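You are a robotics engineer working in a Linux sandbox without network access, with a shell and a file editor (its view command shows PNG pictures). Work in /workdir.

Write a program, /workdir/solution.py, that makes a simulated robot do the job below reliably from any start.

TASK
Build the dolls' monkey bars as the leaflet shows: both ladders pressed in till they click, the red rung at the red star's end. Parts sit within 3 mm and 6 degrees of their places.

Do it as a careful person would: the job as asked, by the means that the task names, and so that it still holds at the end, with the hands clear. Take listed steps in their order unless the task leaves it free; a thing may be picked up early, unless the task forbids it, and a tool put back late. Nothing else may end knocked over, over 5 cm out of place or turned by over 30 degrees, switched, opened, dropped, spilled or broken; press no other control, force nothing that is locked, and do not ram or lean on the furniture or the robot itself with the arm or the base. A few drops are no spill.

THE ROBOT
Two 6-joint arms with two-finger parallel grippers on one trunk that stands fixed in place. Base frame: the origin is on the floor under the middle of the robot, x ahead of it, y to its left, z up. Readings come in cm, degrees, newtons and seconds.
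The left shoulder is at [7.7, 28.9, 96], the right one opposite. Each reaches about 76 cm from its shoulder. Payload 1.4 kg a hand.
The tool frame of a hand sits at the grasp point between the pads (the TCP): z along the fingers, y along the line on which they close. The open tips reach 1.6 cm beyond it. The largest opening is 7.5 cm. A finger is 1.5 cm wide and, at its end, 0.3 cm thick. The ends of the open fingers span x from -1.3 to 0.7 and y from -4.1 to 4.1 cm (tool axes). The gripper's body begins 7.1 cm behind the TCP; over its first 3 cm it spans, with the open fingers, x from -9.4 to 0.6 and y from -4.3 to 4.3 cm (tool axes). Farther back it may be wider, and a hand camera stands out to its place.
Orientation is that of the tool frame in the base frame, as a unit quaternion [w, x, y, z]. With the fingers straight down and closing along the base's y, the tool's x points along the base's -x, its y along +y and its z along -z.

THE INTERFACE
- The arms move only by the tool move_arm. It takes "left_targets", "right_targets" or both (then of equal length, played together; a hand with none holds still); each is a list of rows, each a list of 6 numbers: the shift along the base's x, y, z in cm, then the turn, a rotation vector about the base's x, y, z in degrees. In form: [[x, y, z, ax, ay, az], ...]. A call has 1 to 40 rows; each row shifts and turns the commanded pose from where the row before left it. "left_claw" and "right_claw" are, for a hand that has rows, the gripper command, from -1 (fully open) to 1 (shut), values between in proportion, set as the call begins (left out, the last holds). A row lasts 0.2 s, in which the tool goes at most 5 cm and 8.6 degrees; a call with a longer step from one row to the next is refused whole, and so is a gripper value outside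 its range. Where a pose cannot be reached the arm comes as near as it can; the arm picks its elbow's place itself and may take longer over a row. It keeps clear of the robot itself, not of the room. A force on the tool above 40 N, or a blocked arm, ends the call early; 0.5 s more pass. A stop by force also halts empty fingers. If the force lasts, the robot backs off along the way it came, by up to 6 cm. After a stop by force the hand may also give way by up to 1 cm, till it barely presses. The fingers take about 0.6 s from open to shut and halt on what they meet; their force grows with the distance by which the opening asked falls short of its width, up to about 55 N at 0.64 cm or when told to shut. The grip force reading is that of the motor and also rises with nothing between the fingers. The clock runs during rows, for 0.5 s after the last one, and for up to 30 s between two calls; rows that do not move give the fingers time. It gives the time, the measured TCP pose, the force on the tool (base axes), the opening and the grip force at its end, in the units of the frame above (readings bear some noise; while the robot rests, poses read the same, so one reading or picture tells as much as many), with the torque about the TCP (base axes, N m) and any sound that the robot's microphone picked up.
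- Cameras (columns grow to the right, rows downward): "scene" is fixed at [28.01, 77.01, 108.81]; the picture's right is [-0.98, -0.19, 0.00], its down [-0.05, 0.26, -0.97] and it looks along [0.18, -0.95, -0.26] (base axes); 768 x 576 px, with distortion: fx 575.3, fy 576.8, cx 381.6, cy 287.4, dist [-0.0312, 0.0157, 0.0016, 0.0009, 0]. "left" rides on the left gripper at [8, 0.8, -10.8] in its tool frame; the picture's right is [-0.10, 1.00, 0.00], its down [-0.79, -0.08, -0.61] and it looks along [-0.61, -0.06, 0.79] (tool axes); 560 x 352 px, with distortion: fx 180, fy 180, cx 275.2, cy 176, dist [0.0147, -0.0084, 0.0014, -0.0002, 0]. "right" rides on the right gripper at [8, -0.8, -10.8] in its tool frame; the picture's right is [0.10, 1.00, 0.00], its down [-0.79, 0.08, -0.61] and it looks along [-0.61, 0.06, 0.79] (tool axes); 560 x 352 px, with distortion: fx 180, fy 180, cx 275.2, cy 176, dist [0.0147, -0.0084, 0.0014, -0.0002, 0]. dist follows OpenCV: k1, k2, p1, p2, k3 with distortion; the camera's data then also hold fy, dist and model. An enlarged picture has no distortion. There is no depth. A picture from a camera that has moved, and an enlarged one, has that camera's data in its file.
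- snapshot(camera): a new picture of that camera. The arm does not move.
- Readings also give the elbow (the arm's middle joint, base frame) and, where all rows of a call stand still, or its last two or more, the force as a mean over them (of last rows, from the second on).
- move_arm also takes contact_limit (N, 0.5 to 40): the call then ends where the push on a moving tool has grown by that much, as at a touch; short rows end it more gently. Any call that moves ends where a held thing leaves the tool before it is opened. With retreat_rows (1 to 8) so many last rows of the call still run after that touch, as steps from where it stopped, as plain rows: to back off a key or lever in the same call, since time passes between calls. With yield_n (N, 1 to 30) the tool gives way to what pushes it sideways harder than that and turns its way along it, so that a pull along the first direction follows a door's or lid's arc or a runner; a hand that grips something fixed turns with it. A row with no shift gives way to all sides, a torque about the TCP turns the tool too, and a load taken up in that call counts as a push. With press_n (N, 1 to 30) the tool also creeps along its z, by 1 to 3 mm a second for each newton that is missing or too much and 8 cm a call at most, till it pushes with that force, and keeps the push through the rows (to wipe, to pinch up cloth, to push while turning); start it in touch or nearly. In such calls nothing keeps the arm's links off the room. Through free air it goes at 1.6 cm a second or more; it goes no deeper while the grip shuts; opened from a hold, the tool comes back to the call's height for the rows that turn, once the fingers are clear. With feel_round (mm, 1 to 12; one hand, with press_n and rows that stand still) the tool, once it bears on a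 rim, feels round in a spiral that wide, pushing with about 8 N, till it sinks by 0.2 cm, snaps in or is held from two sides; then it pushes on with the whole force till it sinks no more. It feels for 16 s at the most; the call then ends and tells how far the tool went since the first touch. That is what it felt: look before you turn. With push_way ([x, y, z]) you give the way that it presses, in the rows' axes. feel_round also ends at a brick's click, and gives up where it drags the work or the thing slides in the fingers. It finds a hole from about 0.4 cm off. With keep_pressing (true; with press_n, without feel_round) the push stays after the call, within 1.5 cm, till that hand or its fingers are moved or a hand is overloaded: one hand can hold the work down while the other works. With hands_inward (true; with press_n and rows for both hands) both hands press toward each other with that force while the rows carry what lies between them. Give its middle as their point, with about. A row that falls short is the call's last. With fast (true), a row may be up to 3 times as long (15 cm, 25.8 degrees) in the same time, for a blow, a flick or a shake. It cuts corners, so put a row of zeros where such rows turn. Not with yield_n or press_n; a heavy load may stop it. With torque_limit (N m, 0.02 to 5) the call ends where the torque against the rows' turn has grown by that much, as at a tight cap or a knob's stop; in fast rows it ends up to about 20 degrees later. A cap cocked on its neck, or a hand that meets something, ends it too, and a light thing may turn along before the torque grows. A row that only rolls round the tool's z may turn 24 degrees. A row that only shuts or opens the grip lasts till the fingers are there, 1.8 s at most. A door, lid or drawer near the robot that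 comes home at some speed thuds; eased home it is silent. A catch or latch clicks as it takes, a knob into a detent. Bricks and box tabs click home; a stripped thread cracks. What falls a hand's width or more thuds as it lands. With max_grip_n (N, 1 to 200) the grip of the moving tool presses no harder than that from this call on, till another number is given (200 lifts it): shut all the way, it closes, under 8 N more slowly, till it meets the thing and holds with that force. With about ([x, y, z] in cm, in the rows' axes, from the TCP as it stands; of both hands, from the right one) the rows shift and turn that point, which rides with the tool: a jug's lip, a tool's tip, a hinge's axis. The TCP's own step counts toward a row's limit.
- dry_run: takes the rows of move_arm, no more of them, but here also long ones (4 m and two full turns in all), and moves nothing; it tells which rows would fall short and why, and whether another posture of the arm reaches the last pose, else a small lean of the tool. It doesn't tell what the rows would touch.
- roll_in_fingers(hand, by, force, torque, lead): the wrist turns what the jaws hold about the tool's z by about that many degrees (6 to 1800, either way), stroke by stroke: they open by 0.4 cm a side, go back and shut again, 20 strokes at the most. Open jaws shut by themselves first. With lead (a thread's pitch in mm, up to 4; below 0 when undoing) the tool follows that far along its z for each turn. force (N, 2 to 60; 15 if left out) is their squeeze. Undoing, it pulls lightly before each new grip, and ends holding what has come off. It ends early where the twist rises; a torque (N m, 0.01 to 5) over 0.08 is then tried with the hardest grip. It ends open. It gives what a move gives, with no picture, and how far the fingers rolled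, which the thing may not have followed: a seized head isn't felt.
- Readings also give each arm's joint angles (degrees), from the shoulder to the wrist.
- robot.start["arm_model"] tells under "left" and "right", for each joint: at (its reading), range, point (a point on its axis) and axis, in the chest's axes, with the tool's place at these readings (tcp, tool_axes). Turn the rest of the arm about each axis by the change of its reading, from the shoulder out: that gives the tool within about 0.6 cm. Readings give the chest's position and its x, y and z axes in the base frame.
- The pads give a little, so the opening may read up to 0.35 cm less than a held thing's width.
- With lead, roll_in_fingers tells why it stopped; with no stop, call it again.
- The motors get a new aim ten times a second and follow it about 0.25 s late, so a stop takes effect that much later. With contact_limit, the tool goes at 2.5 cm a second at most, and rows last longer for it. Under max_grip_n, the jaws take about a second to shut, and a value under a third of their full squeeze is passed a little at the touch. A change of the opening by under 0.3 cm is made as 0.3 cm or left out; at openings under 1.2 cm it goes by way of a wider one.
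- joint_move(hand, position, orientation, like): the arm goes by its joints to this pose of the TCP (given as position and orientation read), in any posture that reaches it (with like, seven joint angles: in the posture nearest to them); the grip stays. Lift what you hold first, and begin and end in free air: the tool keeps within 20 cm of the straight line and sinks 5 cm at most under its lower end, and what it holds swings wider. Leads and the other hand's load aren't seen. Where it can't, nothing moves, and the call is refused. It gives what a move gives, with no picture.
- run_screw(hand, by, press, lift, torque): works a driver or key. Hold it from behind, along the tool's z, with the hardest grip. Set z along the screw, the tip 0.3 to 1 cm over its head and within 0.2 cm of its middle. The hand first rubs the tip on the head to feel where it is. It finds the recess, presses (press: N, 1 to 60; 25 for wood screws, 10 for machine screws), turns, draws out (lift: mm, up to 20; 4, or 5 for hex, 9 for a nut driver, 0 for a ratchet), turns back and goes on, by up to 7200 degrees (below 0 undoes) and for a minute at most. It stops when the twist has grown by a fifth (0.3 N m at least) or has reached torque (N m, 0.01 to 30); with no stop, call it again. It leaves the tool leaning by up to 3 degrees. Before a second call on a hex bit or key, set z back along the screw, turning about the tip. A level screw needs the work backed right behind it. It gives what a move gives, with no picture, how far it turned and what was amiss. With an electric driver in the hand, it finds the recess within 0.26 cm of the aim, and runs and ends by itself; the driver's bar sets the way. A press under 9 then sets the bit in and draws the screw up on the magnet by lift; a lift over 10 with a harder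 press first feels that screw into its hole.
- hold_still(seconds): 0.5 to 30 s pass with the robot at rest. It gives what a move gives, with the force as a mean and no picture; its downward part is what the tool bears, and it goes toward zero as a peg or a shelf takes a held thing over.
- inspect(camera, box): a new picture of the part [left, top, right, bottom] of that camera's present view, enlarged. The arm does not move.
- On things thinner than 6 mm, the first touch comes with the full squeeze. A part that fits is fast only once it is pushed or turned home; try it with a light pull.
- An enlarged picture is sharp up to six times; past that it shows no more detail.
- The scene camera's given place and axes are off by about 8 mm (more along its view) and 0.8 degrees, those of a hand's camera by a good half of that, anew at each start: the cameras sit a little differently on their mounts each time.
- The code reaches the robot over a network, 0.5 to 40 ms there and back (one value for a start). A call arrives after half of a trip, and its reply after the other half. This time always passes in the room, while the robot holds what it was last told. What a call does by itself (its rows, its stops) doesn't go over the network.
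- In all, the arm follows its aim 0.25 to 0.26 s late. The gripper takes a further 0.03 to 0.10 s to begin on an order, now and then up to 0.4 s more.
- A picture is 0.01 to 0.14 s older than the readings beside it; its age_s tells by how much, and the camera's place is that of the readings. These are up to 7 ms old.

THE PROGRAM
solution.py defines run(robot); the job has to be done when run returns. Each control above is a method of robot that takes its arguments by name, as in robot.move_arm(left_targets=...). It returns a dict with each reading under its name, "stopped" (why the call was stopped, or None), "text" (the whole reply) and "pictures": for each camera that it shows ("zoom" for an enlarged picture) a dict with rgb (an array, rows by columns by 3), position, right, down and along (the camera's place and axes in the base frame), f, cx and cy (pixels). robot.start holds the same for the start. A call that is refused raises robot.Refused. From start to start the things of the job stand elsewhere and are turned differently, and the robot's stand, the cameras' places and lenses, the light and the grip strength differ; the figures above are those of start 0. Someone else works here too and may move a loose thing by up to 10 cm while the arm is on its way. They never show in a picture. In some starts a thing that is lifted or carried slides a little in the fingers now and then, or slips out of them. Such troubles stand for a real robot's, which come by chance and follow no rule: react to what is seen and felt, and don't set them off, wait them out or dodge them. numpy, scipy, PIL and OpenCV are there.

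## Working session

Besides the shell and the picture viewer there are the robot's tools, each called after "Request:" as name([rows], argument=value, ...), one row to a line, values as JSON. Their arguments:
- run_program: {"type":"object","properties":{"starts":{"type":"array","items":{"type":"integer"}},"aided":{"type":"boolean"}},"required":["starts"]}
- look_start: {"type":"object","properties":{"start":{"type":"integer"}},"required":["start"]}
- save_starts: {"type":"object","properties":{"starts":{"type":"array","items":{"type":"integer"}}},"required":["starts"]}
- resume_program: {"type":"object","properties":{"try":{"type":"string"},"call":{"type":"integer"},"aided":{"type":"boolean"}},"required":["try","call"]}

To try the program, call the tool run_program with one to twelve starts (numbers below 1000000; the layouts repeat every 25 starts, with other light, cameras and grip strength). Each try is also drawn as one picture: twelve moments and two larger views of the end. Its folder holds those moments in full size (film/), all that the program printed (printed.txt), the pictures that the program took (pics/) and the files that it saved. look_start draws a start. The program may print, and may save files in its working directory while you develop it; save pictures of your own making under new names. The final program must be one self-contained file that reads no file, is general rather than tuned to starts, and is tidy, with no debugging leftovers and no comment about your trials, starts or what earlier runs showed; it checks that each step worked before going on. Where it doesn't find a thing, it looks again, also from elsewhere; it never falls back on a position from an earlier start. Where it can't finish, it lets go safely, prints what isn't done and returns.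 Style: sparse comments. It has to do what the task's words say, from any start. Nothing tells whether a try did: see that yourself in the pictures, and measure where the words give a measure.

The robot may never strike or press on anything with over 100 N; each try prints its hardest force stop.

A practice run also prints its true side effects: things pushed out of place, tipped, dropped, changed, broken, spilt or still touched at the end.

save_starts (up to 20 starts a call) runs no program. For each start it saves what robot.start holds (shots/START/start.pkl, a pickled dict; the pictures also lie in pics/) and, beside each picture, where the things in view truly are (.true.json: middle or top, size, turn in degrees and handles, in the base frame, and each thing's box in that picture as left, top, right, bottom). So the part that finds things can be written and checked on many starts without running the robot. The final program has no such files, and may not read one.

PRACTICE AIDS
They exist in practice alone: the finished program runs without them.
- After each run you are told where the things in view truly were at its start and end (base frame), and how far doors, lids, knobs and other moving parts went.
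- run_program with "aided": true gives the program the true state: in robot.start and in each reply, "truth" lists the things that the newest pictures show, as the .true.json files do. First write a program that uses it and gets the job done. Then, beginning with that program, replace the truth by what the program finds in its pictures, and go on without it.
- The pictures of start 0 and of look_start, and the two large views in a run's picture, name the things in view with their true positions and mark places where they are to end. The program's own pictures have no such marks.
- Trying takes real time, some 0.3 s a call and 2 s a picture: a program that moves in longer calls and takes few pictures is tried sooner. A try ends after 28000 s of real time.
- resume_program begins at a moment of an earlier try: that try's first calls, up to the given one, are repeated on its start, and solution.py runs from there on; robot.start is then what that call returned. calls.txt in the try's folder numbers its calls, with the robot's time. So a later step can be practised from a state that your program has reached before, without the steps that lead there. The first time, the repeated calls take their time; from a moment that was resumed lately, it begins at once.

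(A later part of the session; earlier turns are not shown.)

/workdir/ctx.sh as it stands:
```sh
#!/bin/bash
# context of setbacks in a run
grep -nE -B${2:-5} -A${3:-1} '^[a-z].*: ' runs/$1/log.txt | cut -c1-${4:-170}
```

View /workdir/v/a.png

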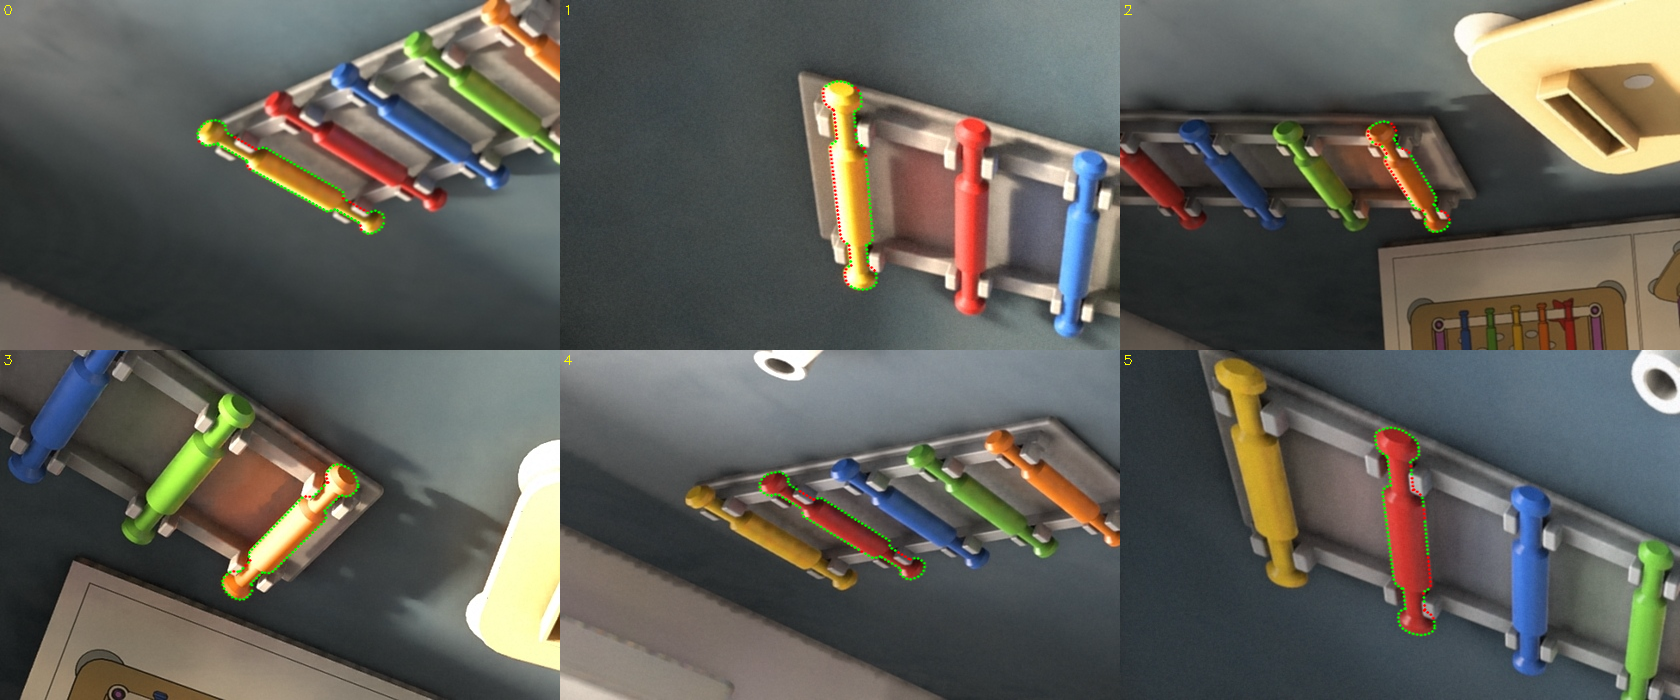

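Request:
run_program(starts=[3,7,17,22,21,23,24,5])

```text
start 3: the program ran to its end; ended at 601 s after 613 calls; force stops 0; side effects: none; picture: runs/020_start3/film.png
truly, at the start (base frame, cm): notched rail middle [37.7, 21.5, 74.9], turned 9.0 degrees; notched rail middle [64.8, -8.6, 74.9], turned -89.0 degrees; red rung middle [48.1, -33.9, 75.6], turned -103.0 degrees; orange rung middle [50.9, -21.2, 75.6], turned -103.0 degrees; yellow rung middle [47.1, -38.4, 75.6], turned -103.0 degrees; green rung middle [50.0, -25.5, 75.6], turned -103.0 degrees; blue rung middle [49.0, -29.8, 75.6], turned -103.0 degrees; end ladder middle [54.9, 29.5, 82.6], turned -60.0 degrees; end ladder middle [58.3, 23.6, 82.6], turned -60.0 degrees; rung holder middle [49.0, -29.7, 75.0], turned -103.0 degrees; ladder holder middle [56.6, 26.6, 74.9], turned -60.0 degrees
truly, at the end (base frame, cm): notched rail middle [53.8, 0.0, 90.1], turned -90.0 degrees; notched rail middle [59.8, 0.0, 90.1], turned -90.0 degrees; red rung middle [56.9, 6.8, 90.4], turned -91.0 degrees; orange rung middle [56.9, 3.4, 90.4], turned -91.0 degrees; yellow rung middle [56.9, 0.0, 90.4], turned -91.0 degrees; green rung middle [56.8, -3.4, 90.4], turned -91.0 degrees; blue rung middle [56.8, -6.8, 90.4], turned -91.0 degrees; end ladder middle [56.8, 10.2, 83.2], turned -90.0 degrees; end ladder middle [56.8, -10.2, 83.2], turned -90.0 degrees; rung holder middle [49.0, -29.8, 75.0], turned -102.0 degrees; tower roof middle [50.3, 53.5, 76.9], turned -93.0 degrees; ladder holder middle [56.4, 26.6, 74.9], turned -59.0 degrees; tower post middle [62.0, 50.0, 79.2], turned -90.0 degrees
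rail: a straight move is out of reach
Done.
time 673

start 7: the program ran to its end; ended at 616 s after 624 calls; force stops 0; side effects: none; picture: runs/020_start7/film.png
truly, at the start (base frame, cm): notched rail middle [40.1, 6.7, 74.9], turned 155.0 degrees; notched rail middle [64.6, -10.9, 74.9], turned 80.0 degrees; red rung middle [50.3, -36.1, 75.6], turned -92.0 degrees; orange rung middle [50.8, -23.0, 75.6], turned -92.0 degrees; yellow rung middle [50.2, -40.6, 75.6], turned -92.0 degrees; green rung middle [50.7, -27.4, 75.6], turned -92.0 degrees; blue rung middle [50.5, -31.8, 75.6], turned -92.0 degrees; end ladder middle [61.9, 26.7, 82.6], turned -103.0 degrees; end ladder middle [60.4, 20.1, 82.6], turned -103.0 degrees; rung holder middle [50.5, -31.7, 75.0], turned -92.0 degrees
truly, at the end (base frame, cm): notched rail middle [59.9, 0.0, 90.1], turned 90.0 degrees; notched rail middle [53.9, 0.0, 90.1], turned 90.0 degrees; red rung middle [56.9, 6.8, 90.4], turned -90.0 degrees; orange rung middle [56.9, 3.5, 90.4], turned -90.0 degrees; yellow rung middle [56.9, 0.0, 90.4], turned -90.0 degrees; green rung middle [56.8, -3.3, 90.4], turned -90.0 degrees; blue rung middle [56.9, -6.8, 90.4], turned -90.0 degrees; end ladder middle [56.8, -10.2, 83.2], turned -91.0 degrees; end ladder middle [56.8, 10.2, 83.2], turned -90.0 degrees; rung holder middle [50.5, -32.0, 75.0], turned -92.0 degrees; tower roof middle [50.3, 53.5, 76.9], turned -93.0 degrees; tower post middle [62.0, 50.0, 79.2], turned -90.0 degrees
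orange rung: no way was found to bring it there
yellow rung: the yellow rung is no longer where it was
Done.
time 677

start 17: the program ran to its end; ended at 459 s after 483 calls; force stops 0; side effects: none; picture: runs/020_start17/film.png
truly, at the start (base frame, cm): notched rail middle [30.3, 4.1, 74.9], turned -124.0 degrees; notched rail middle [63.9, -10.0, 74.9], turned -100.0 degrees; red rung middle [48.0, -35.9, 75.6], turned -102.0 degrees; orange rung middle [50.8, -23.1, 75.6], turned -102.0 degrees; yellow rung middle [47.0, -40.3, 75.6], turned -102.0 degrees; green rung middle [49.8, -27.4, 75.6], turned -102.0 degrees; blue rung middle [48.9, -31.7, 75.6], turned -102.0 degrees; end ladder middle [62.7, 31.1, 82.6], turned -76.0 degrees; end ladder middle [64.3, 24.5, 82.6], turned -76.0 degrees; rung holder middle [48.9, -31.6, 75.0], turned -102.0 degrees
truly, at the end (base frame, cm): notched rail middle [53.8, 0.0, 90.1], turned -90.0 degrees; notched rail middle [59.8, -0.1, 90.1], turned 90.0 degrees; red rung middle [56.9, 6.7, 90.4], turned -90.0 degrees; orange rung middle [50.8, -23.1, 75.6], turned -102.0 degrees; yellow rung middle [47.0, -40.3, 75.6], turned -102.0 degrees; green rung middle [49.8, -27.4, 75.6], turned -102.0 degrees; blue rung middle [48.9, -31.7, 75.6], turned -102.0 degrees; end ladder middle [56.8, 10.2, 83.2], turned -90.0 degrees; end ladder middle [56.8, -10.2, 83.2], turned -90.0 degrees; rung holder middle [48.9, -31.6, 75.0], turned -102.0 degrees; tower roof middle [50.3, 53.5, 76.9], turned -93.0 degrees; tower post middle [62.0, 50.0, 79.2], turned -90.0 degrees
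ladder: the held ladder was not seen
orange rung: no way was found to bring it there
orange rung: no way was found to bring it there
orange rung: no way was found to bring it there
orange rung: no way was found to bring it there
orange rung: no way was found to bring it there
orange rung: no way was found to bring it there
orange rung: no way was found to bring it there
orange rung: no way was found to bring it there
Not done: orange rung, yellow rung, green rung, blue rung
time 526

start 22: the program ran to its end; ended at 577 s after 606 calls; force stops 0; side effects: none; picture: runs/020_start22/film.png
truly, at the start (base frame, cm): notched rail middle [63.4, 3.9, 74.9], turned -86.0 degrees; notched rail middle [41.1, 8.2, 74.9], turned -174.0 degrees; red rung middle [54.4, -38.3, 75.6], turned -73.0 degrees; orange rung middle [50.7, -25.8, 75.6], turned -73.0 degrees; yellow rung middle [55.7, -42.6, 75.6], turned -73.0 degrees; green rung middle [51.9, -30.0, 75.6], turned -73.0 degrees; blue rung middle [53.2, -34.2, 75.6], turned -73.0 degrees; end ladder middle [51.7, 22.7, 82.6], turned -105.0 degrees; end ladder middle [49.9, 16.1, 82.6], turned -105.0 degrees; tower roof middle [50.3, 48.5, 76.9], turned -93.0 degrees; ladder holder middle [50.8, 19.4, 74.9], turned -105.0 degrees; tower post middle [62.0, 45.0, 79.2], turned -90.0 degrees; tower post middle [62.0, 51.0, 79.2], turned -90.0 degrees; tower post middle [67.6, 45.0, 79.2], turned -90.0 degrees; post holder middle [64.8, 48.0, 74.8], turned -90.0 degrees; tower post middle [67.6, 51.0, 79.2], turned -90.0 degrees
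truly, at the end (base frame, cm): notched rail middle [59.8, -5.0, 90.1], turned -90.0 degrees; notched rail middle [53.8, -5.0, 90.1], turned 90.0 degrees; red rung middle [56.7, -1.6, 90.4], turned -89.0 degrees; orange rung middle [56.8, 1.8, 90.4], turned -90.0 degrees; yellow rung middle [56.7, -5.0, 90.4], turned -90.0 degrees; green rung middle [56.8, -8.4, 90.4], turned -90.0 degrees; blue rung middle [56.7, -11.8, 90.4], turned -90.0 degrees; end ladder middle [56.8, -15.2, 83.2], turned -91.0 degrees; end ladder middle [56.8, 5.2, 83.2], turned -91.0 degrees; tower roof middle [50.3, 48.5, 76.9], turned -93.0 degrees; ladder holder middle [50.7, 19.4, 74.9], turned -106.0 degrees; rung holder middle [53.2, -34.2, 75.0], turned -73.0 degrees; tower post middle [62.0, 45.0, 79.2], turned -90.0 degrees; tower post middle [62.0, 51.0, 79.2], turned -90.0 degrees
orange rung: no way was found to bring it there
orange rung: no way was found to bring it there
Done.
time 641

start 21: the program ran to its end; ended at 210 s after 214 calls; force stops 0; side effects: none; picture: runs/020_start21/film.png
truly, at the start (base frame, cm): notched rail middle [39.1, -9.3, 74.9], turned 17.0 degrees; notched rail middle [37.5, -19.8, 74.9], turned 12.0 degrees; red rung middle [51.7, -42.3, 75.6], turned -94.0 degrees; orange rung middle [52.7, -29.3, 75.6], turned -94.0 degrees; yellow rung middle [51.4, -46.8, 75.6], turned -94.0 degrees; green rung middle [52.4, -33.6, 75.6], turned -94.0 degrees; blue rung middle [52.1, -38.0, 75.6], turned -94.0 degrees; end ladder middle [71.0, 18.7, 82.6], turned -86.0 degrees; end ladder middle [71.5, 12.0, 82.6], turned -86.0 degrees; rung holder middle [52.1, -38.0, 75.0], turned -94.0 degrees
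truly, at the end (base frame, cm): notched rail middle [39.1, -9.3, 74.9], turned 17.0 degrees; notched rail middle [37.5, -19.8, 74.9], turned 12.0 degrees; red rung middle [51.7, -42.3, 75.6], turned -94.0 degrees; orange rung middle [52.7, -29.3, 75.6], turned -94.0 degrees; yellow rung middle [51.4, -46.8, 75.6], turned -94.0 degrees; green rung middle [52.4, -33.6, 75.6], turned -94.0 degrees; blue rung middle [52.1, -38.0, 75.6], turned -94.0 degrees; end ladder middle [56.8, -15.2, 83.2], turned -90.0 degrees; end ladder middle [71.3, 12.1, 82.6], turned -85.0 degrees; tower roof middle [50.3, 48.5, 76.9], turned -93.0 degrees; rung holder middle [52.1, -38.0, 75.0], turned -94.0 degrees; tower post middle [62.0, 45.0, 79.2], turned -90.0 degrees; tower post middle [62.0, 51.0, 79.2], turned -90.0 degrees
ladder: no way was found to bring it there
ladder: no way was found to bring it there
ladder: no way was found to bring it there
ladder: no way was found to bring it there
ladder: no way was found to bring it there
ladder: no way was found to bring it there
ladder: no way was found to bring it there
ladder: no way was found to bring it there
Not done: ladder, rail, rail, red rung, orange rung, yellow rung, green rung, blue rung
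time 235

start 23: the program ran to its end; ended at 598 s after 640 calls; force stops 0; side effects: none; picture: runs/020_start23/film.png
truly, at the start (base frame, cm): notched rail middle [43.1, -1.8, 74.9], turned 60.0 degrees; notched rail middle [42.4, 21.2, 74.9], turned 174.0 degrees; red rung middle [44.7, -34.6, 75.6], turned -71.0 degrees; orange rung middle [40.3, -22.3, 75.6], turned -71.0 degrees; yellow rung middle [46.2, -38.9, 75.6], turned -71.0 degrees; green rung middle [41.8, -26.4, 75.6], turned -71.0 degrees; blue rung middle [43.3, -30.6, 75.6], turned -71.0 degrees; end ladder middle [67.7, 30.5, 82.6], turned -122.0 degrees; end ladder middle [64.2, 24.7, 82.6], turned -122.0 degrees; rung holder middle [43.2, -30.5, 75.0], turned -71.0 degrees
truly, at the end (base frame, cm): notched rail middle [59.9, 0.1, 90.1], turned 90.0 degrees; notched rail middle [53.9, 0.1, 90.1], turned 90.0 degrees; red rung middle [56.9, 3.4, 90.4], turned -90.0 degrees; orange rung middle [56.9, 6.8, 90.4], turned -90.0 degrees; yellow rung middle [56.9, 0.0, 90.4], turned -90.0 degrees; green rung middle [57.0, -3.3, 90.4], turned -90.0 degrees; blue rung middle [56.9, -6.7, 90.4], turned -90.0 degrees; end ladder middle [56.8, 10.2, 83.2], turned -90.0 degrees; end ladder middle [56.8, -10.2, 83.2], turned -90.0 degrees; rung holder middle [43.4, -30.9, 75.0], turned -71.0 degrees; tower roof middle [50.3, 53.5, 76.9], turned -93.0 degrees; tower post middle [62.0, 50.0, 79.2], turned -90.0 degrees
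orange rung: no way was found to bring it there
orange rung: no way was found to bring it there
Done.
time 714

start 24: the program ran to its end; ended at 380 s after 343 calls; force stops 0; side effects: mb ladder0 is still touched; picture: runs/020_start24/film.png
truly, at the start (base frame, cm): notched rail middle [43.3, 15.3, 74.9], turned 99.0 degrees; notched rail middle [37.5, -12.4, 74.9], turned 106.0 degrees; red rung middle [51.0, -31.1, 75.6], turned -88.0 degrees; orange rung middle [50.5, -18.0, 75.6], turned -88.0 degrees; yellow rung middle [51.2, -35.6, 75.6], turned -88.0 degrees; green rung middle [50.7, -22.4, 75.6], turned -88.0 degrees; blue rung middle [50.8, -26.8, 75.6], turned -88.0 degrees; end ladder middle [73.1, 25.4, 82.6], turned -122.0 degrees; end ladder middle [69.5, 19.6, 82.6], turned -122.0 degrees; rung holder middle [50.8, -26.7, 75.0], turned -88.0 degrees
truly, at the end (base frame, cm): notched rail middle [43.3, 15.3, 74.9], turned 99.0 degrees; notched rail middle [37.5, -12.4, 74.9], turned 106.0 degrees; red rung middle [51.0, -31.1, 75.6], turned -88.0 degrees; orange rung middle [50.5, -18.0, 75.6], turned -88.0 degrees; yellow rung middle [51.2, -35.6, 75.6], turned -88.0 degrees; green rung middle [50.7, -22.4, 75.6], turned -88.0 degrees; blue rung middle [50.8, -26.8, 75.6], turned -88.0 degrees; end ladder middle [29.3, 35.3, 100.9], turned -92.0 degrees; end ladder middle [69.5, 19.6, 82.6], turned -122.0 degrees; rung holder middle [50.8, -26.7, 75.0], turned -88.0 degrees; tower roof middle [50.3, 53.5, 76.9], turned -93.0 degrees; tower post middle [62.0, 50.0, 79.2], turned -90.0 degrees
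looking: the base was not found
ladder: the ladder would not go in
ladder: no way was found to bring it there
ladder: no way was found to bring it there
ladder: no way was found to bring it there
ladder: no way was found to bring it there
ladder: no way was found to bring it there
ladder: no way was found to bring it there
ladder: no way was found to bring it there
Not done: ladder, ladder, rail, rail, red rung, orange rung, yellow rung, green rung, blue rung
time 440

start 5: the program ran to its end; ended at 520 s after 572 calls; force stops 0; side effects: none; picture: runs/020_start5/film.png
truly, at the start (base frame, cm): notched rail middle [44.1, 14.6, 74.9], turned 93.0 degrees; notched rail middle [38.8, -4.1, 74.9], turned -174.0 degrees; red rung middle [48.1, -23.0, 75.6], turned -68.0 degrees; orange rung middle [43.1, -11.0, 75.6], turned -68.0 degrees; yellow rung middle [49.8, -27.2, 75.6], turned -68.0 degrees; green rung middle [44.8, -15.0, 75.6], turned -68.0 degrees; blue rung middle [46.5, -19.1, 75.6], turned -68.0 degrees; end ladder middle [55.0, 31.3, 82.6], turned -91.0 degrees; end ladder middle [54.9, 24.5, 82.6], turned -91.0 degrees; rung holder middle [46.4, -19.0, 75.0], turned -68.0 degrees; ladder holder middle [55.0, 27.9, 74.9], turned -91.0 degrees
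truly, at the end (base frame, cm): notched rail middle [59.8, 0.0, 90.1], turned 90.0 degrees; notched rail middle [53.9, 0.0, 90.1], turned 90.0 degrees; red rung middle [56.9, 6.8, 90.4], turned -90.0 degrees; orange rung middle [56.8, 3.4, 90.4], turned -90.0 degrees; yellow rung middle [56.9, 0.0, 90.4], turned -91.0 degrees; green rung middle [56.9, -3.4, 90.4], turned -91.0 degrees; blue rung middle [56.8, -6.8, 90.4], turned -90.0 degrees; end ladder middle [56.8, 10.2, 83.2], turned -91.0 degrees; end ladder middle [56.8, -10.2, 83.2], turned -90.0 degrees; rung holder middle [46.5, -19.2, 75.0], turned -68.0 degrees; tower roof middle [50.3, 53.5, 76.9], turned -93.0 degrees; ladder holder middle [54.7, 28.0, 74.9], turned -92.0 degrees; tower post middle [62.0, 50.0, 79.2], turned -90.0 degrees
Done.
time 600
```

```bash
cd /workdir && for s in 22 23 17 7; do echo S$s; grep -E "search.*(warm|green|blue)|^==.*rung|^[a-z].*: " runs/020_start$s/log.txt | cut -c1-130 | head -24; done; grep -B12 "search 4 " runs/020_start22/log.txt | cut -c1-130;  grep -A12 "search 4 " runs/020_start22/log.txt | cut -c1-130
```

```text
S22
  search 4 warm 4 [ 51.76 -23.92  75.7 ] hue 26
  search 5 warm 4 [ 57.72 -40.7   75.01] hue 43
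  search 6 warm 4 [ 58.53 -41.46  74.63] hue 44
  search 7 green 4 [ 53.3  -28.09  75.6 ] hue 96
  search 8 blue 4 [ 54.81 -32.28  75.56] hue -140
== t356 c377 red rung right cost 0.9 [-0.78 -0.    0.84] lean 51 w 1.2 spin 0 from [ 51.76 -23.92  75.7 ] 
orange rung: no way was found to bring it there
  search 9 warm 4 [ 57.69 -40.6   75.62] hue 44
orange rung: no way was found to bring it there
  search 10 warm 4 [ 56.19 -36.26  75.57] hue 0
== t409 c432 orange rung right cost 0.7 [-0.73  0.    0.9 ] lean 47 w 1.2 spin 0 from [ 56.19 -36.26  75.57] 
== t448 c469 yellow rung right cost 0.2 [-0.67  0.    0.95] lean 42 w 1.2 spin 0 from [ 57.69 -40.6   75.62] 
== t487 c507 green rung right cost 0.3 [-0.67 -0.    0.95] lean 42 w 1.2 spin 0 from [ 53.3  -28.09  75.6 ] 
== t521 c543 blue rung right cost 0.3 [-0.59 -0.    1.01] lean 36 w 1.2 spin 0 from [ 54.81 -32.28  75.56] 
S23
  search 6 warm 4 [ 38.75 -22.66  75.66] hue 25
  search 7 warm 4 [ 44.34 -39.07  74.9 ] hue 34
  search 8 warm 4 [ 44.82 -40.53  74.69] hue 35
  search 9 green 4 [ 40.14 -26.77  75.66] hue 88
  search 10 blue 4 [ 41.55 -30.96  75.7 ] hue -140
== t380 c410 red rung right cost 1.8 [-0.67  0.    0.95] lean 42 w 1.2 spin 12 from [ 38.75 -22.66  75.66] 
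orange rung: no way was found to bring it there
  search 11 warm 4 [ 44.39 -39.77  75.6 ] hue 35
orange rung: no way was found to bring it there
  search 12 warm 4 [ 42.95 -35.32  75.58] hue -3
== t433 c466 orange rung right cost 0.7 [-0.73 -0.    0.9 ] lean 47 w 1.2 spin 0 from [ 42.95 -35.32  75.58] 
== t470 c501 yellow rung right cost 0.1 [-0.67  0.    0.95] lean 42 w 1.2 spin 0 from [ 44.39 -39.77  75.6 ] 
== t515 c545 green rung right cost 0.1 [-0.59 -0.    1.01] lean 36 w 1.2 spin 0 from [ 40.14 -26.77  75.66] 
== t550 c583 blue rung right cost 0.1 [-0.59 -0.    1.01] lean 36 w 1.2 spin 0 from [ 41.55 -30.96  75.7 ] 
S17
  search 4 warm 4 [ 50.85 -22.72  75.76] hue 25
  search 5 warm 4 [ 51.47 -23.07  74.83] hue 24
  search 6 warm 4 [ 48.23 -35.51  75.71] hue 3
  search 7 green 4 [ 50.04 -27.07  75.68] hue 91
  search 8 blue 4 [ 49.01 -31.29  75.74] hue -140
ladder: the held ladder was not seen
== t387 c402 red rung right cost 1.9 [0.78 0.   0.84] lean 51 w 1.2 spin 0 from [ 48.23 -35.51  75.71] 
orange rung: no way was found to bring it there
  search 9 warm 4 [ 51.52 -23.12  74.83] hue 23
orange rung: no way was found to bring it there
  search 10 warm 4 [ 51.53 -23.02  74.8 ] hue 23
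orange rung: no way was found to bring it there
  search 11 warm 4 [ 51.44 -23.14  74.85] hue 23
orange rung: no way was found to bring it there
  search 12 warm 4 [ 51.55 -23.13  74.81] hue 23
orange rung: no way was found to bring it there
  search 13 warm 4 [ 51.5  -23.11  74.83] hue 23
orange rung: no way was found to bring it there
  search 14 warm 4 [ 51.49 -23.12  74.82] hue 23
orange rung: no way was found to bring it there
  search 15 warm 4 [ 51.53 -23.13  74.83] hue 23
orange rung: no way was found to bring it there
S7
  search 4 warm 4 [ 51.29 -22.89  75.73] hue 24
  search 5 warm 4 [ 51.87 -23.27  74.8 ] hue 24
  search 6 warm 4 [ 50.8  -35.84  75.69] hue 3
  search 7 green 4 [ 51.14 -27.25  75.66] hue 82
  search 8 blue 4 [ 51.03 -31.76  75.63] hue -143
== t374 c385 red rung right cost 2.8 [0.78 0.   0.84] lean 51 w 1.2 spin 0 from [ 50.8  -35.84  75.69] 
orange rung: no way was found to bring it there
  search 9 warm 4 [ 50.74 -40.62  75.08] hue 40
== t432 c435 orange rung right cost 0.9 [0.78 0.   0.84] lean 51 w 1.2 spin 0 from [ 51.29 -22.89  75.73] 
== t478 c481 yellow rung right cost 1.8 [-0.73 -0.    1.08] lean 47 w 1.2 spin 0 from [ 50.74 -40.62  75.08] 
yellow rung: the yellow rung is no longer where it was
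  search 10 warm 4 [ 50.54 -40.37  75.76] hue 41
== t491 c490 yellow rung right cost 0.5 [-0.73 -0.    0.9 ] lean 47 w 1.2 spin 0 from [ 50.54 -40.37  75.76] 
== t527 c525 green rung right cost 0.3 [ 0.67 -0.    0.95] lean 42 w 1.2 spin 0 from [ 51.14 -27.25  75.66] 
== t562 c561 blue rung right cost 0.2 [0.59 0.   1.01] lean 36 w 1.2 spin 0 from [ 51.03 -31.76  75.63] 
   try purple [50.1 21.2 74.7] 0.93 -> [50.23 21.25 74.68] 167 0 2 0.95 735 0.93
  search 1 purple 20 [50.23 21.25 74.68]
   try white [41.1  9.5 74.9] 0.96 -> [41.03  9.62 74.94] 9 1 2 0.98 532 0.96
  search 2 white 9 [41.03  9.62 74.94]
   try white [37.2  8.9 74.9] 0.21 -> [41.16  9.67 74.91] 8 90 1 1.0 105 0.91
   try white [64.2  5.9 74.9] 0.91 -> [63.47  6.22 74.89] 97 1 1 0.98 158 0.92
  search 3 white 9 [63.47  6.22 74.89]
   try warm [ 51.9 -24.1  75.6] 0.88 -> [ 51.76 -23.92  75.7 ] 19 0 2 0.92 239 0.88
  search 4 warm 4 [ 51.76 -23.92  75.7 ] hue 26
  search 4 warm 4 [ 51.76 -23.92  75.7 ] hue 26
   try warm [ 58.5  -41.8   74.61] 0.73 -> [ 57.72 -40.7   75.01] 20 0 2 0.8 215 0.75
  search 5 warm 4 [ 57.72 -40.7   75.01] hue 43
   try warm [ 58.5  -41.8   74.61] 0.55 -> [ 58.53 -41.46  74.63] 19 0 2 0.91 59 0.78
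  search 6 warm 4 [ 58.53 -41.46  74.63] hue 44
   try green [ 53.4 -28.   75.6] 0.87 -> [ 53.3  -28.09  75.6 ] 19 0 2 0.92 237 0.88
  search 7 green 4 [ 53.3  -28.09  75.6 ] hue 96
   try blue [ 54.9 -32.2  75.6] 0.87 -> [ 54.81 -32.28  75.56] 19 0 2 0.91 235 0.87
  search 8 blue 4 [ 54.81 -32.28  75.56] hue -140
  base [57.27 -2.89 75.2 ] 2.3 [ 2.9   0.93  0.26  2.49  2.84 -2.99] [ 1.89  0.15  0.09 -4.16 -1.1   3.46]
== t99 c94 ladder left cost 1.7 [ 0.8  -0.    7.67] lean 70 w 1.2 spin 0 from [51.03 24.56 82.63] 
  1 sight ladder s0.93/244 d [ 0.2   0.04  0.04  0.1  -0.69 -0.02] cams 0.93/244/0.0
  2 sight ladder s0.87/199 d [-0.27  0.11 -0.06  0.34  0.7   0.17] cams 0.87/199/0.0
```

```bash
cd /workdir && python3 t_plan.py 21 24; grep -v "   try" runs/020_start21/log.txt | cut -c1-150 | sed -n '9,14p;30,40p'; echo S24; grep -v "   try" runs/020_start24/log.txt | cut -c1-170 | sed -n '9,100p'
```

```text
21 0 l0.0 l70z8|l0.3 l70z10|r0.4 l48|l0.2 l48|r0.6 l47|r0.3 l42|r0.3 l42|r0.2 l36|r0.2 l36
24 0 l0.0 l70z8|l0.2 l70z8|l0.2 l48|l0.2 l40|r2.2 l51|r1.0 l47|r0.6 l42|r0.3 l42|r0.2 l36
  base [56.81 -4.83 75.2 ] 0.7 [ 1.    1.    0.21  1.07  2.09 -1.63] [ 1.1  -0.27  0.18 -1.07  2.4  -2.9 ]
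== t106 c96 ladder left cost 0.1 [-0.8   0.    7.67] lean 70 w 1.2 spin 0 from [70.64 19.03 82.61] 
  1 sight ladder s0.99/266 d [ 0.21 -0.02  0.07 -0.17 -0.31 -0.23] cams 0.99/266/0.0
  2 sight ladder s0.93/178 d [-0.11  0.02  0.01 -0.14  0.77  0.25] cams 0.93/178/0.0
  3 sight ladder s0.89/193 d [-0.22  0.08 -0.01  0.11  0.72 -0.26] cams 0.89/193/0.0
   closed 1.1 [-0.08 -0.02  0.04  0.39  0.28 -0.24]
  8 aim ladder s0.89/624 d [ 0.06  0.02 -0.17  0.3   1.36  0.29] off [-0.   -0.04  0.02 -0.   -0.01  0.01] cams 0.90/545/0.2 0.91/974/0.2
  9 check ladder s0.88/391 d [ 0.   -0.02  0.03 -0.    0.01  0.03  0.   -0.01  0.03] cams 0.98/372/0.2 0.84/332/0.2
ladder: no way was found to bring it there
  search 9 purple 10 [71.33 12.54 74.14]
ladder: no way was found to bring it there
  search 10 purple 10 [71.22 12.33 74.13]
ladder: no way was found to bring it there
  search 11 purple 10 [71.4  12.58 74.12]
ladder: no way was found to bring it there
  search 12 purple 10 [71.24 12.55 74.64]
ladder: no way was found to bring it there
S24
  search 8 blue 4 [ 50.96 -25.61  75.71] hue -143
  base [56.26  1.57 75.2 ] 1.7 [ 1.06  0.14  0.72  3.73 -2.17  2.46] [ 1.73  0.26 -0.01 -0.99  1.79  0.75]
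== t160 c139 ladder left cost 0.0 [ 0.8  -0.    7.67] lean 70 w 1.2 spin 0 from [72.19 27.02 82.69] 
  1 sight ladder s1.00/236 d [-0.28  0.48  0.05  0.32  0.26  0.27] cams 1.00/236/0.1
  2 sight ladder s0.95/176 d [-0.15  0.08  0.01  0.3  -0.15  0.42] cams 0.95/176/0.1
  3 sight ladder s0.96/180 d [ 0.03 -0.06  0.03  0.    0.17  0.02] cams 0.96/180/0.1
   closed 1.1 [-0.05 -0.08 -0.01 -0.23  0.16  0.18]
  4 lifted ladder s0.97/90 d [-0.1   0.04 -0.12 -0.93 -0.85  0.54] cams 0.97/90/0.0
  5 aim ladder s0.82/534 d [-0.   -0.17  0.15  2.54 -0.09  1.38] off [-0.17 -0.24  2.86 -0.17  0.05  2.91] cams 0.92/556/0.3 0.82/776/0.3
  6 aim ladder s0.86/650 d [-0.01 -0.02  0.02  0.11 -0.03  0.01] off [-0.24  0.11  1.7  -0.24  0.15  1.75] cams 0.94/681/0.3 0.83/722/0.2
   settle 0.7859610751661865
  7 aim ladder s0.87/695 d [-0.   -0.03  0.01  0.27 -0.26 -0.55] off [ 0.04 -0.05  1.25  0.04 -0.03  1.22] cams 0.92/699/0.4 0.87/802/0.2
   settle 0.8711268615521383
   down 0.5 [ 0.1  -0.08  0.9  -0.3  -0.51  0.17] [-4.8  3.7  3. ]
   down 0.0 [ 0.05 -0.12  0.85 -0.13 -0.66  0.14] [-3.6  2.5  4.3]
   push 3 [-0.07 -0.23  0.65  0.12 -0.68  0.09] [-3.8  3.6  5.1] False
   push 6 [-0.13 -0.32  0.5   0.42 -0.81 -0.42] [-1.7  0.   9.7] False
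   push 9 [-0.15 -0.35  0.31  0.34 -0.65 -0.53] [-4.5  4.2 13. ] False
  8 aim ladder s0.87/641 d [ 0.01 -0.01 -0.09  0.11  0.6  -0.38] off [ 0.1  -0.16  1.01  0.1  -0.18  0.97] cams 0.93/662/0.3 0.85/732/0.2
  9 aim ladder s0.88/632 d [-0.   -0.    0.01 -0.02 -0.02  0.09] off [-0.03 -0.18  1.   -0.03 -0.18  0.98] cams 0.90/630/0.5 0.86/727/0.2
   settle 0.6906855051400798
  10 aim ladder s0.85/681 d [ 0.01 -0.    0.01 -0.04 -0.01  0.18] off [-0.12  0.04  1.19 -0.12  0.04  1.18] cams 0.92/636/0.5 0.86/802/0.2
   settle 0.9100930787744078
   down 0.5 [ 0.12 -0.05  0.88 -0.41 -0.55 -0.05] [-2.9  3.6  1.4]
   down 0.0 [ 0.09 -0.21  0.81 -0.32 -0.85  0.18] [-3.2  1.6  2.9]
   push 3 [-0.12 -0.39  0.55  0.07 -0.78 -0.13] [-0.6  0.1  6.1] False
   push 6 [-0.14 -0.44  0.38  0.09 -0.62 -0.4 ] [-1.2  0.9  8.2] False
   push 9 [-0.19 -0.48  0.19  0.18 -0.55 -0.7 ] [-3.  -0.3 12. ] False
   push 12 [-0.23 -0.42  0.   -0.25 -0.19 -0.7 ] [-2.6 -0.3 15.1] False
   push 15 [-0.34 -0.44 -0.23 -0.17  0.04 -0.81] [-2.3  0.8 17.2] False
   push 18 [-0.36 -0.44 -0.4  -0.08  0.08 -1.02] [-5.4  1.  19.6] False
   push 21 [-0.49 -0.39 -0.8   0.33  0.57 -1.15] [-7.2  0.9 23.5] False
   push 23 [-0.52 -0.37 -1.23  0.67  0.96 -1.14] [-6.8  2.2 26.3] False
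   push 25 [-0.58 -0.3  -1.64  0.81  1.   -1.14] [-10.9   3.1  28.6] False
   push 27 [-0.53 -0.38 -1.76  0.71  0.95 -0.99] [-10.1   2.8  29. ] False
  11 aim ladder s0.85/628 d [ 0.09  0.01 -0.35  0.05  2.62 -0.38] off [ 0.01 -0.18  0.89  0.01 -0.22  1.  ] cams 0.93/657/0.3 0.84/720/0.2
  12 aim ladder s0.87/642 d [-0.01 -0.    0.02 -0.05 -0.01  0.19] off [-0.07 -0.09  1.02 -0.07 -0.08  1.04] cams 0.90/649/0.5 0.87/790/0.2
   settle 1.4365656701286196
   down 0.5 [-0.01 -0.15  0.73 -0.24 -0.57 -0.01] [ 0.6 -0.6  0.9]
   down 0.0 [ 0.07 -0.11  0.71 -0.32 -0.65  0.06] [-4.   2.7  2.9]
   push 3 [-0.1  -0.3   0.53  0.06 -1.09 -0.32] [-0.5 -0.2  6.6] False
   push 6 [-0.11 -0.35  0.36 -0.04 -0.8  -0.52] [-0.3  0.   7.6] False
   push 9 [-0.13 -0.38  0.2  -0.16 -0.41 -0.48] [-1.   0.5 11. ] False
   push 12 [-0.2  -0.4  -0.04 -0.04 -0.04 -0.74] [-2.1 -0.1 14.8] False
   push 15 [-0.27 -0.42 -0.23 -0.05  0.05 -0.84] [-3.3  1.4 15.7] False
   push 18 [-0.3  -0.44 -0.42  0.08  0.41 -0.88] [-3.8  1.6 20. ] False
   push 21 [-0.4  -0.36 -0.79  0.56  0.79 -0.97] [-5.7  2.  23.9] False
   push 23 [-0.44 -0.39 -1.08  0.59  0.57 -0.87] [-5.   1.2 24.9] False
   push 25 [-0.54 -0.28 -1.62  0.56  0.59 -0.95] [-7.8  2.8 26.6] False
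   push 27 [-0.53 -0.26 -1.77  0.59  0.52 -0.99] [-9.7  2.6 29.5] False
  13 aim ladder s0.86/626 d [ 0.06  0.02 -0.23 -0.07  1.85  0.11] off [ 0.04 -0.15  0.95  0.04 -0.19  0.98] cams 0.94/656/0.4 0.84/723/0.2
  14 aim ladder s0.88/703 d [-0.01  0.01 -0.01 -0.15 -0.02  0.41] off [ 0.03 -0.    1.13  0.03 -0.01  1.13] cams 0.94/669/0.5 0.86/810/0.2
   settle 0.9196785969230695
   down 0.5 [ 0.02 -0.11  0.71 -0.12 -0.42  0.07] [-2.7  1.9  2.4]
   down 0.0 [ 0.13 -0.09  0.7  -0.22 -0.67  0.19] [-1.8  1.   4. ]
   push 3 [-0.07 -0.33  0.52  0.01 -0.63 -0.27] [-1.   1.5  6.5] False
   push 6 [-0.07 -0.3   0.35  0.13 -0.65 -0.36] [-1.6  1.5  8.9] False
   push 9 [-0.11 -0.33  0.19  0.19 -0.61 -0.54] [-3.  -0.6 11.3] False
   push 12 [-0.17 -0.31 -0.05  0.22 -0.39 -0.66] [-3.1  0.6 14.9] False
   push 15 [-0.25 -0.33 -0.24  0.06 -0.25 -0.81] [-2.7  1.1 17.5] False
   push 18 [-0.29 -0.36 -0.46  0.03  0.17 -0.85] [-3.2  1.9 20.2] False
   push 21 [-0.4  -0.31 -0.8   0.24  0.57 -0.92] [-5.1  2.7 22.6] False
   push 23 [-0.42 -0.3  -1.14  0.42  0.83 -0.9 ] [-7.5  1.7 24.9] False
   push 25 [-0.5  -0.23 -1.62  0.7   0.95 -0.87] [-8.5  3.1 26.9] False
   push 27 [-0.53 -0.26 -1.73  0.65  0.71 -0.81] [-9.1  2.8 29.7] False
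  15 aim ladder s0.87/624 d [ 0.05 -0.   -0.23  0.13  1.84 -0.56] off [ 0.06 -0.14  0.96  0.06 -0.19  0.97] cams 0.94/649/0.4 0.85/722/0.2
  16 aim ladder s0.89/635 d [-0.    0.    0.04 -0.21  0.09  0.32] off [-0.24 -0.24  1.06 -0.24 -0.2   1.12] cams 0.94/638/0.5 0.85/714/0.2
   settle 0.749215561272454
  17 aim ladder s0.88/679 d [-0.01 -0.02  0.01  0.11 -0.1   0.08] off [-0.17 -0.05  1.39 -0.17  0.    1.38] cams 0.94/665/0.5 0.85/783/0.2
   settle 0.8122646160439104
   down 0.5 [ 0.04 -0.17  0.81 -0.78 -0.4   0.  ] [-1.9  2.9  1.1]
   down 0.0 [ 0.07 -0.1   0.78 -0.37 -1.03  0.49] [-3.3  2.2  2.3]
   push 3 [-0.13 -0.37  0.57 -0.26 -1.09 -0.07] [-1.6  0.6  5.8] False
   push 6 [-0.13 -0.35  0.38 -0.23 -0.93 -0.21] [-0.9  0.4  8.5] False
   push 9 [-0.15 -0.39  0.22 -0.24 -0.75 -0.44] [-1.3 -1.4 11.4] False
   push 12 [-0.21 -0.38 -0.01  0.03 -0.26 -0.54] [-2.5 -0.2 13.2] False
   push 15 [-0.25 -0.44 -0.22 -0.17  0.18 -1.03] [-2.5  0.  15.9] False
   push 18 [-0.31 -0.42 -0.44 -0.12  0.4  -1.11] [-3.8  0.3 19.5] False
   push 21 [-0.44 -0.39 -0.79  0.29  0.69 -1.2 ] [-7.3  2.1 22.9] False
   push 23 [-0.47 -0.36 -1.13  0.52  0.75 -1.23] [-6.8  0.7 25.2] False
   push 25 [-0.53 -0.33 -1.62  0.86  0.85 -1.19] [-8.5  2.6 27.3] False
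   push 27 [-0.45 -0.37 -1.75  0.86  0.61 -0.89] [-8.   1.3 29.5] False
  18 aim ladder s0.84/601 d [ 0.06  0.01 -0.39  0.1   2.64 -0.36] off [ 0.03 -0.17  0.92  0.03 -0.22  0.99] cams 0.90/605/0.4 0.85/724/0.2
  19 aim ladder s0.88/680 d [-0.    0.01  0.04 -0.21  0.08  0.37] off [-0.13  0.02  1.17 -0.13  0.01  1.18] cams 0.93/628/0.5 0.86/804/0.2
   settle 0.912015906042298
   down 0.5 [-0.02 -0.1   0.74 -0.66 -0.4   0.04] [-1.2  0.6  3. ]
   down 0.0 [ 0.07 -0.12  0.73 -0.16 -0.82  0.05] [-3.8  4.1  3.8]
   push 3 [ 0.07 -0.12  0.53 -0.28 -0.94  0.04] [-1.7  0.3  6.3] False
   push 6 [-0.13 -0.35  0.38 -0.22 -0.83 -0.38] [ 0.4 -1.   8.8] False
   push 9 [-0.15 -0.37  0.21 -0.23 -0.68 -0.53] [ 0.6 -0.8 10.6] False
   push 12 [-0.2  -0.38 -0.05 -0.05 -0.19 -0.65] [-0.9  0.6 13.7] False
   push 15 [-0.25 -0.41 -0.2  -0.14 -0.19 -0.78] [-3.1  0.1 16.4] False
```

```bash
cd /workdir && ./ctx.sh 020_start3 6 1; ./ctx.sh 020_start17 10 3 | head -16
```

```text
73-   !! 231 ['heard: snap']
74-   push 21 [-0.42 -0.19 -1.38  0.46  0.5  -0.73] [-8.2  0.6 23.7] True
75-  20 aim ladder s0.96/687 d [ 0.06 -0.03 -0.15  0.26  1.24 -0.26] off [0.01 0.   0.03 0.01 0.01 0.01] cams 0.98/852/0.0 0.94/998/0.1
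76-  21 check ladder s0.88/455 d [-0.02  0.01  0.04 -0.02  0.02  0.04 -0.03  0.    0.04] cams 0.92/487/0.0 0.93/509/0.2
77-== t244 c241 rail left cost 3.3 [5.1  0.74 1.48] lean 49 w 2.6 spin 0 from [63.79 -9.26 74.91] 
78-  22 sight rail s0.98/177 d [ 0.2  -0.26  0.09  0.34  0.51  0.15] cams 0.98/177/0.1
79:rail: a straight move is out of reach
80-== t260 c247 rail right cost 2.6 [5.1  0.69 1.53] lean 44 w 2.6 spin 0 from [63.98 -9.52 75.  ] ('stopover', array([38.  ,  0.  , 75.05]), 75)
34-   settle 0.425240943747718
35-  12 aim ladder s0.94/719 d [-0.01 -0.    0.01 -0.02 -0.04  0.08] off [0.01 0.04 1.33 0.01 0.04 1.32] cams 0.99/670/0.2 0.91/902/0.3
36-   settle 0.9518237228834036
37-   down 0.5 [ 0.14 -0.1   0.95 -0.06 -0.42  0.18] [ 0.1 -0.3  2.2]
38-   down 0.0 [ 0.08 -0.1   0.91 -0.08 -0.84  0.4 ] [-0.9  1.1  3.8]
39-   push 3 [-0.02 -0.19  0.73  0.21 -0.74  0.18] [-3.3  4.2  6.9] False
40-   push 6 [-0.07 -0.19  0.58  0.4  -0.77 -0.07] [-2.9  0.5 10.2] False
41-   push 9 [-0.15 -0.17  0.43  0.5  -0.64 -0.22] [-2.2  1.1 12.3] False
42-   !! 161 ['heard: snap']
43-  13 aim ladder s0.25/664 d [0. 0. 0. 0. 0. 0.] off [-0.08 -0.14  0.2  -0.08 -0.18  0.18] cams 0.96/583/0.2 0.86/876/0.2
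44:ladder: the held ladder was not seen
45-== t186 c167 ladder left cost 0.0 [-0.75  0.02  7.58] lean 69 w 1.2 spin 0 from [ 57.   -10.17  83.62] 
46-  14 aim ladder s0.90/630 d [-0.1   0.01  0.22 -0.33 -1.89 -0.17] off [-0.    0.    0.01 -0.   -0.02  0.01] cams 0.96/581/0.5 0.86/874/0.3
47-   settle 9.462246519932496
--
134-  51 lifted red rung s0.98/95 d [ 0.04 -0.05  0.02 -0.04 -0.01 -0.18] cams 0.98/95/0.0
```

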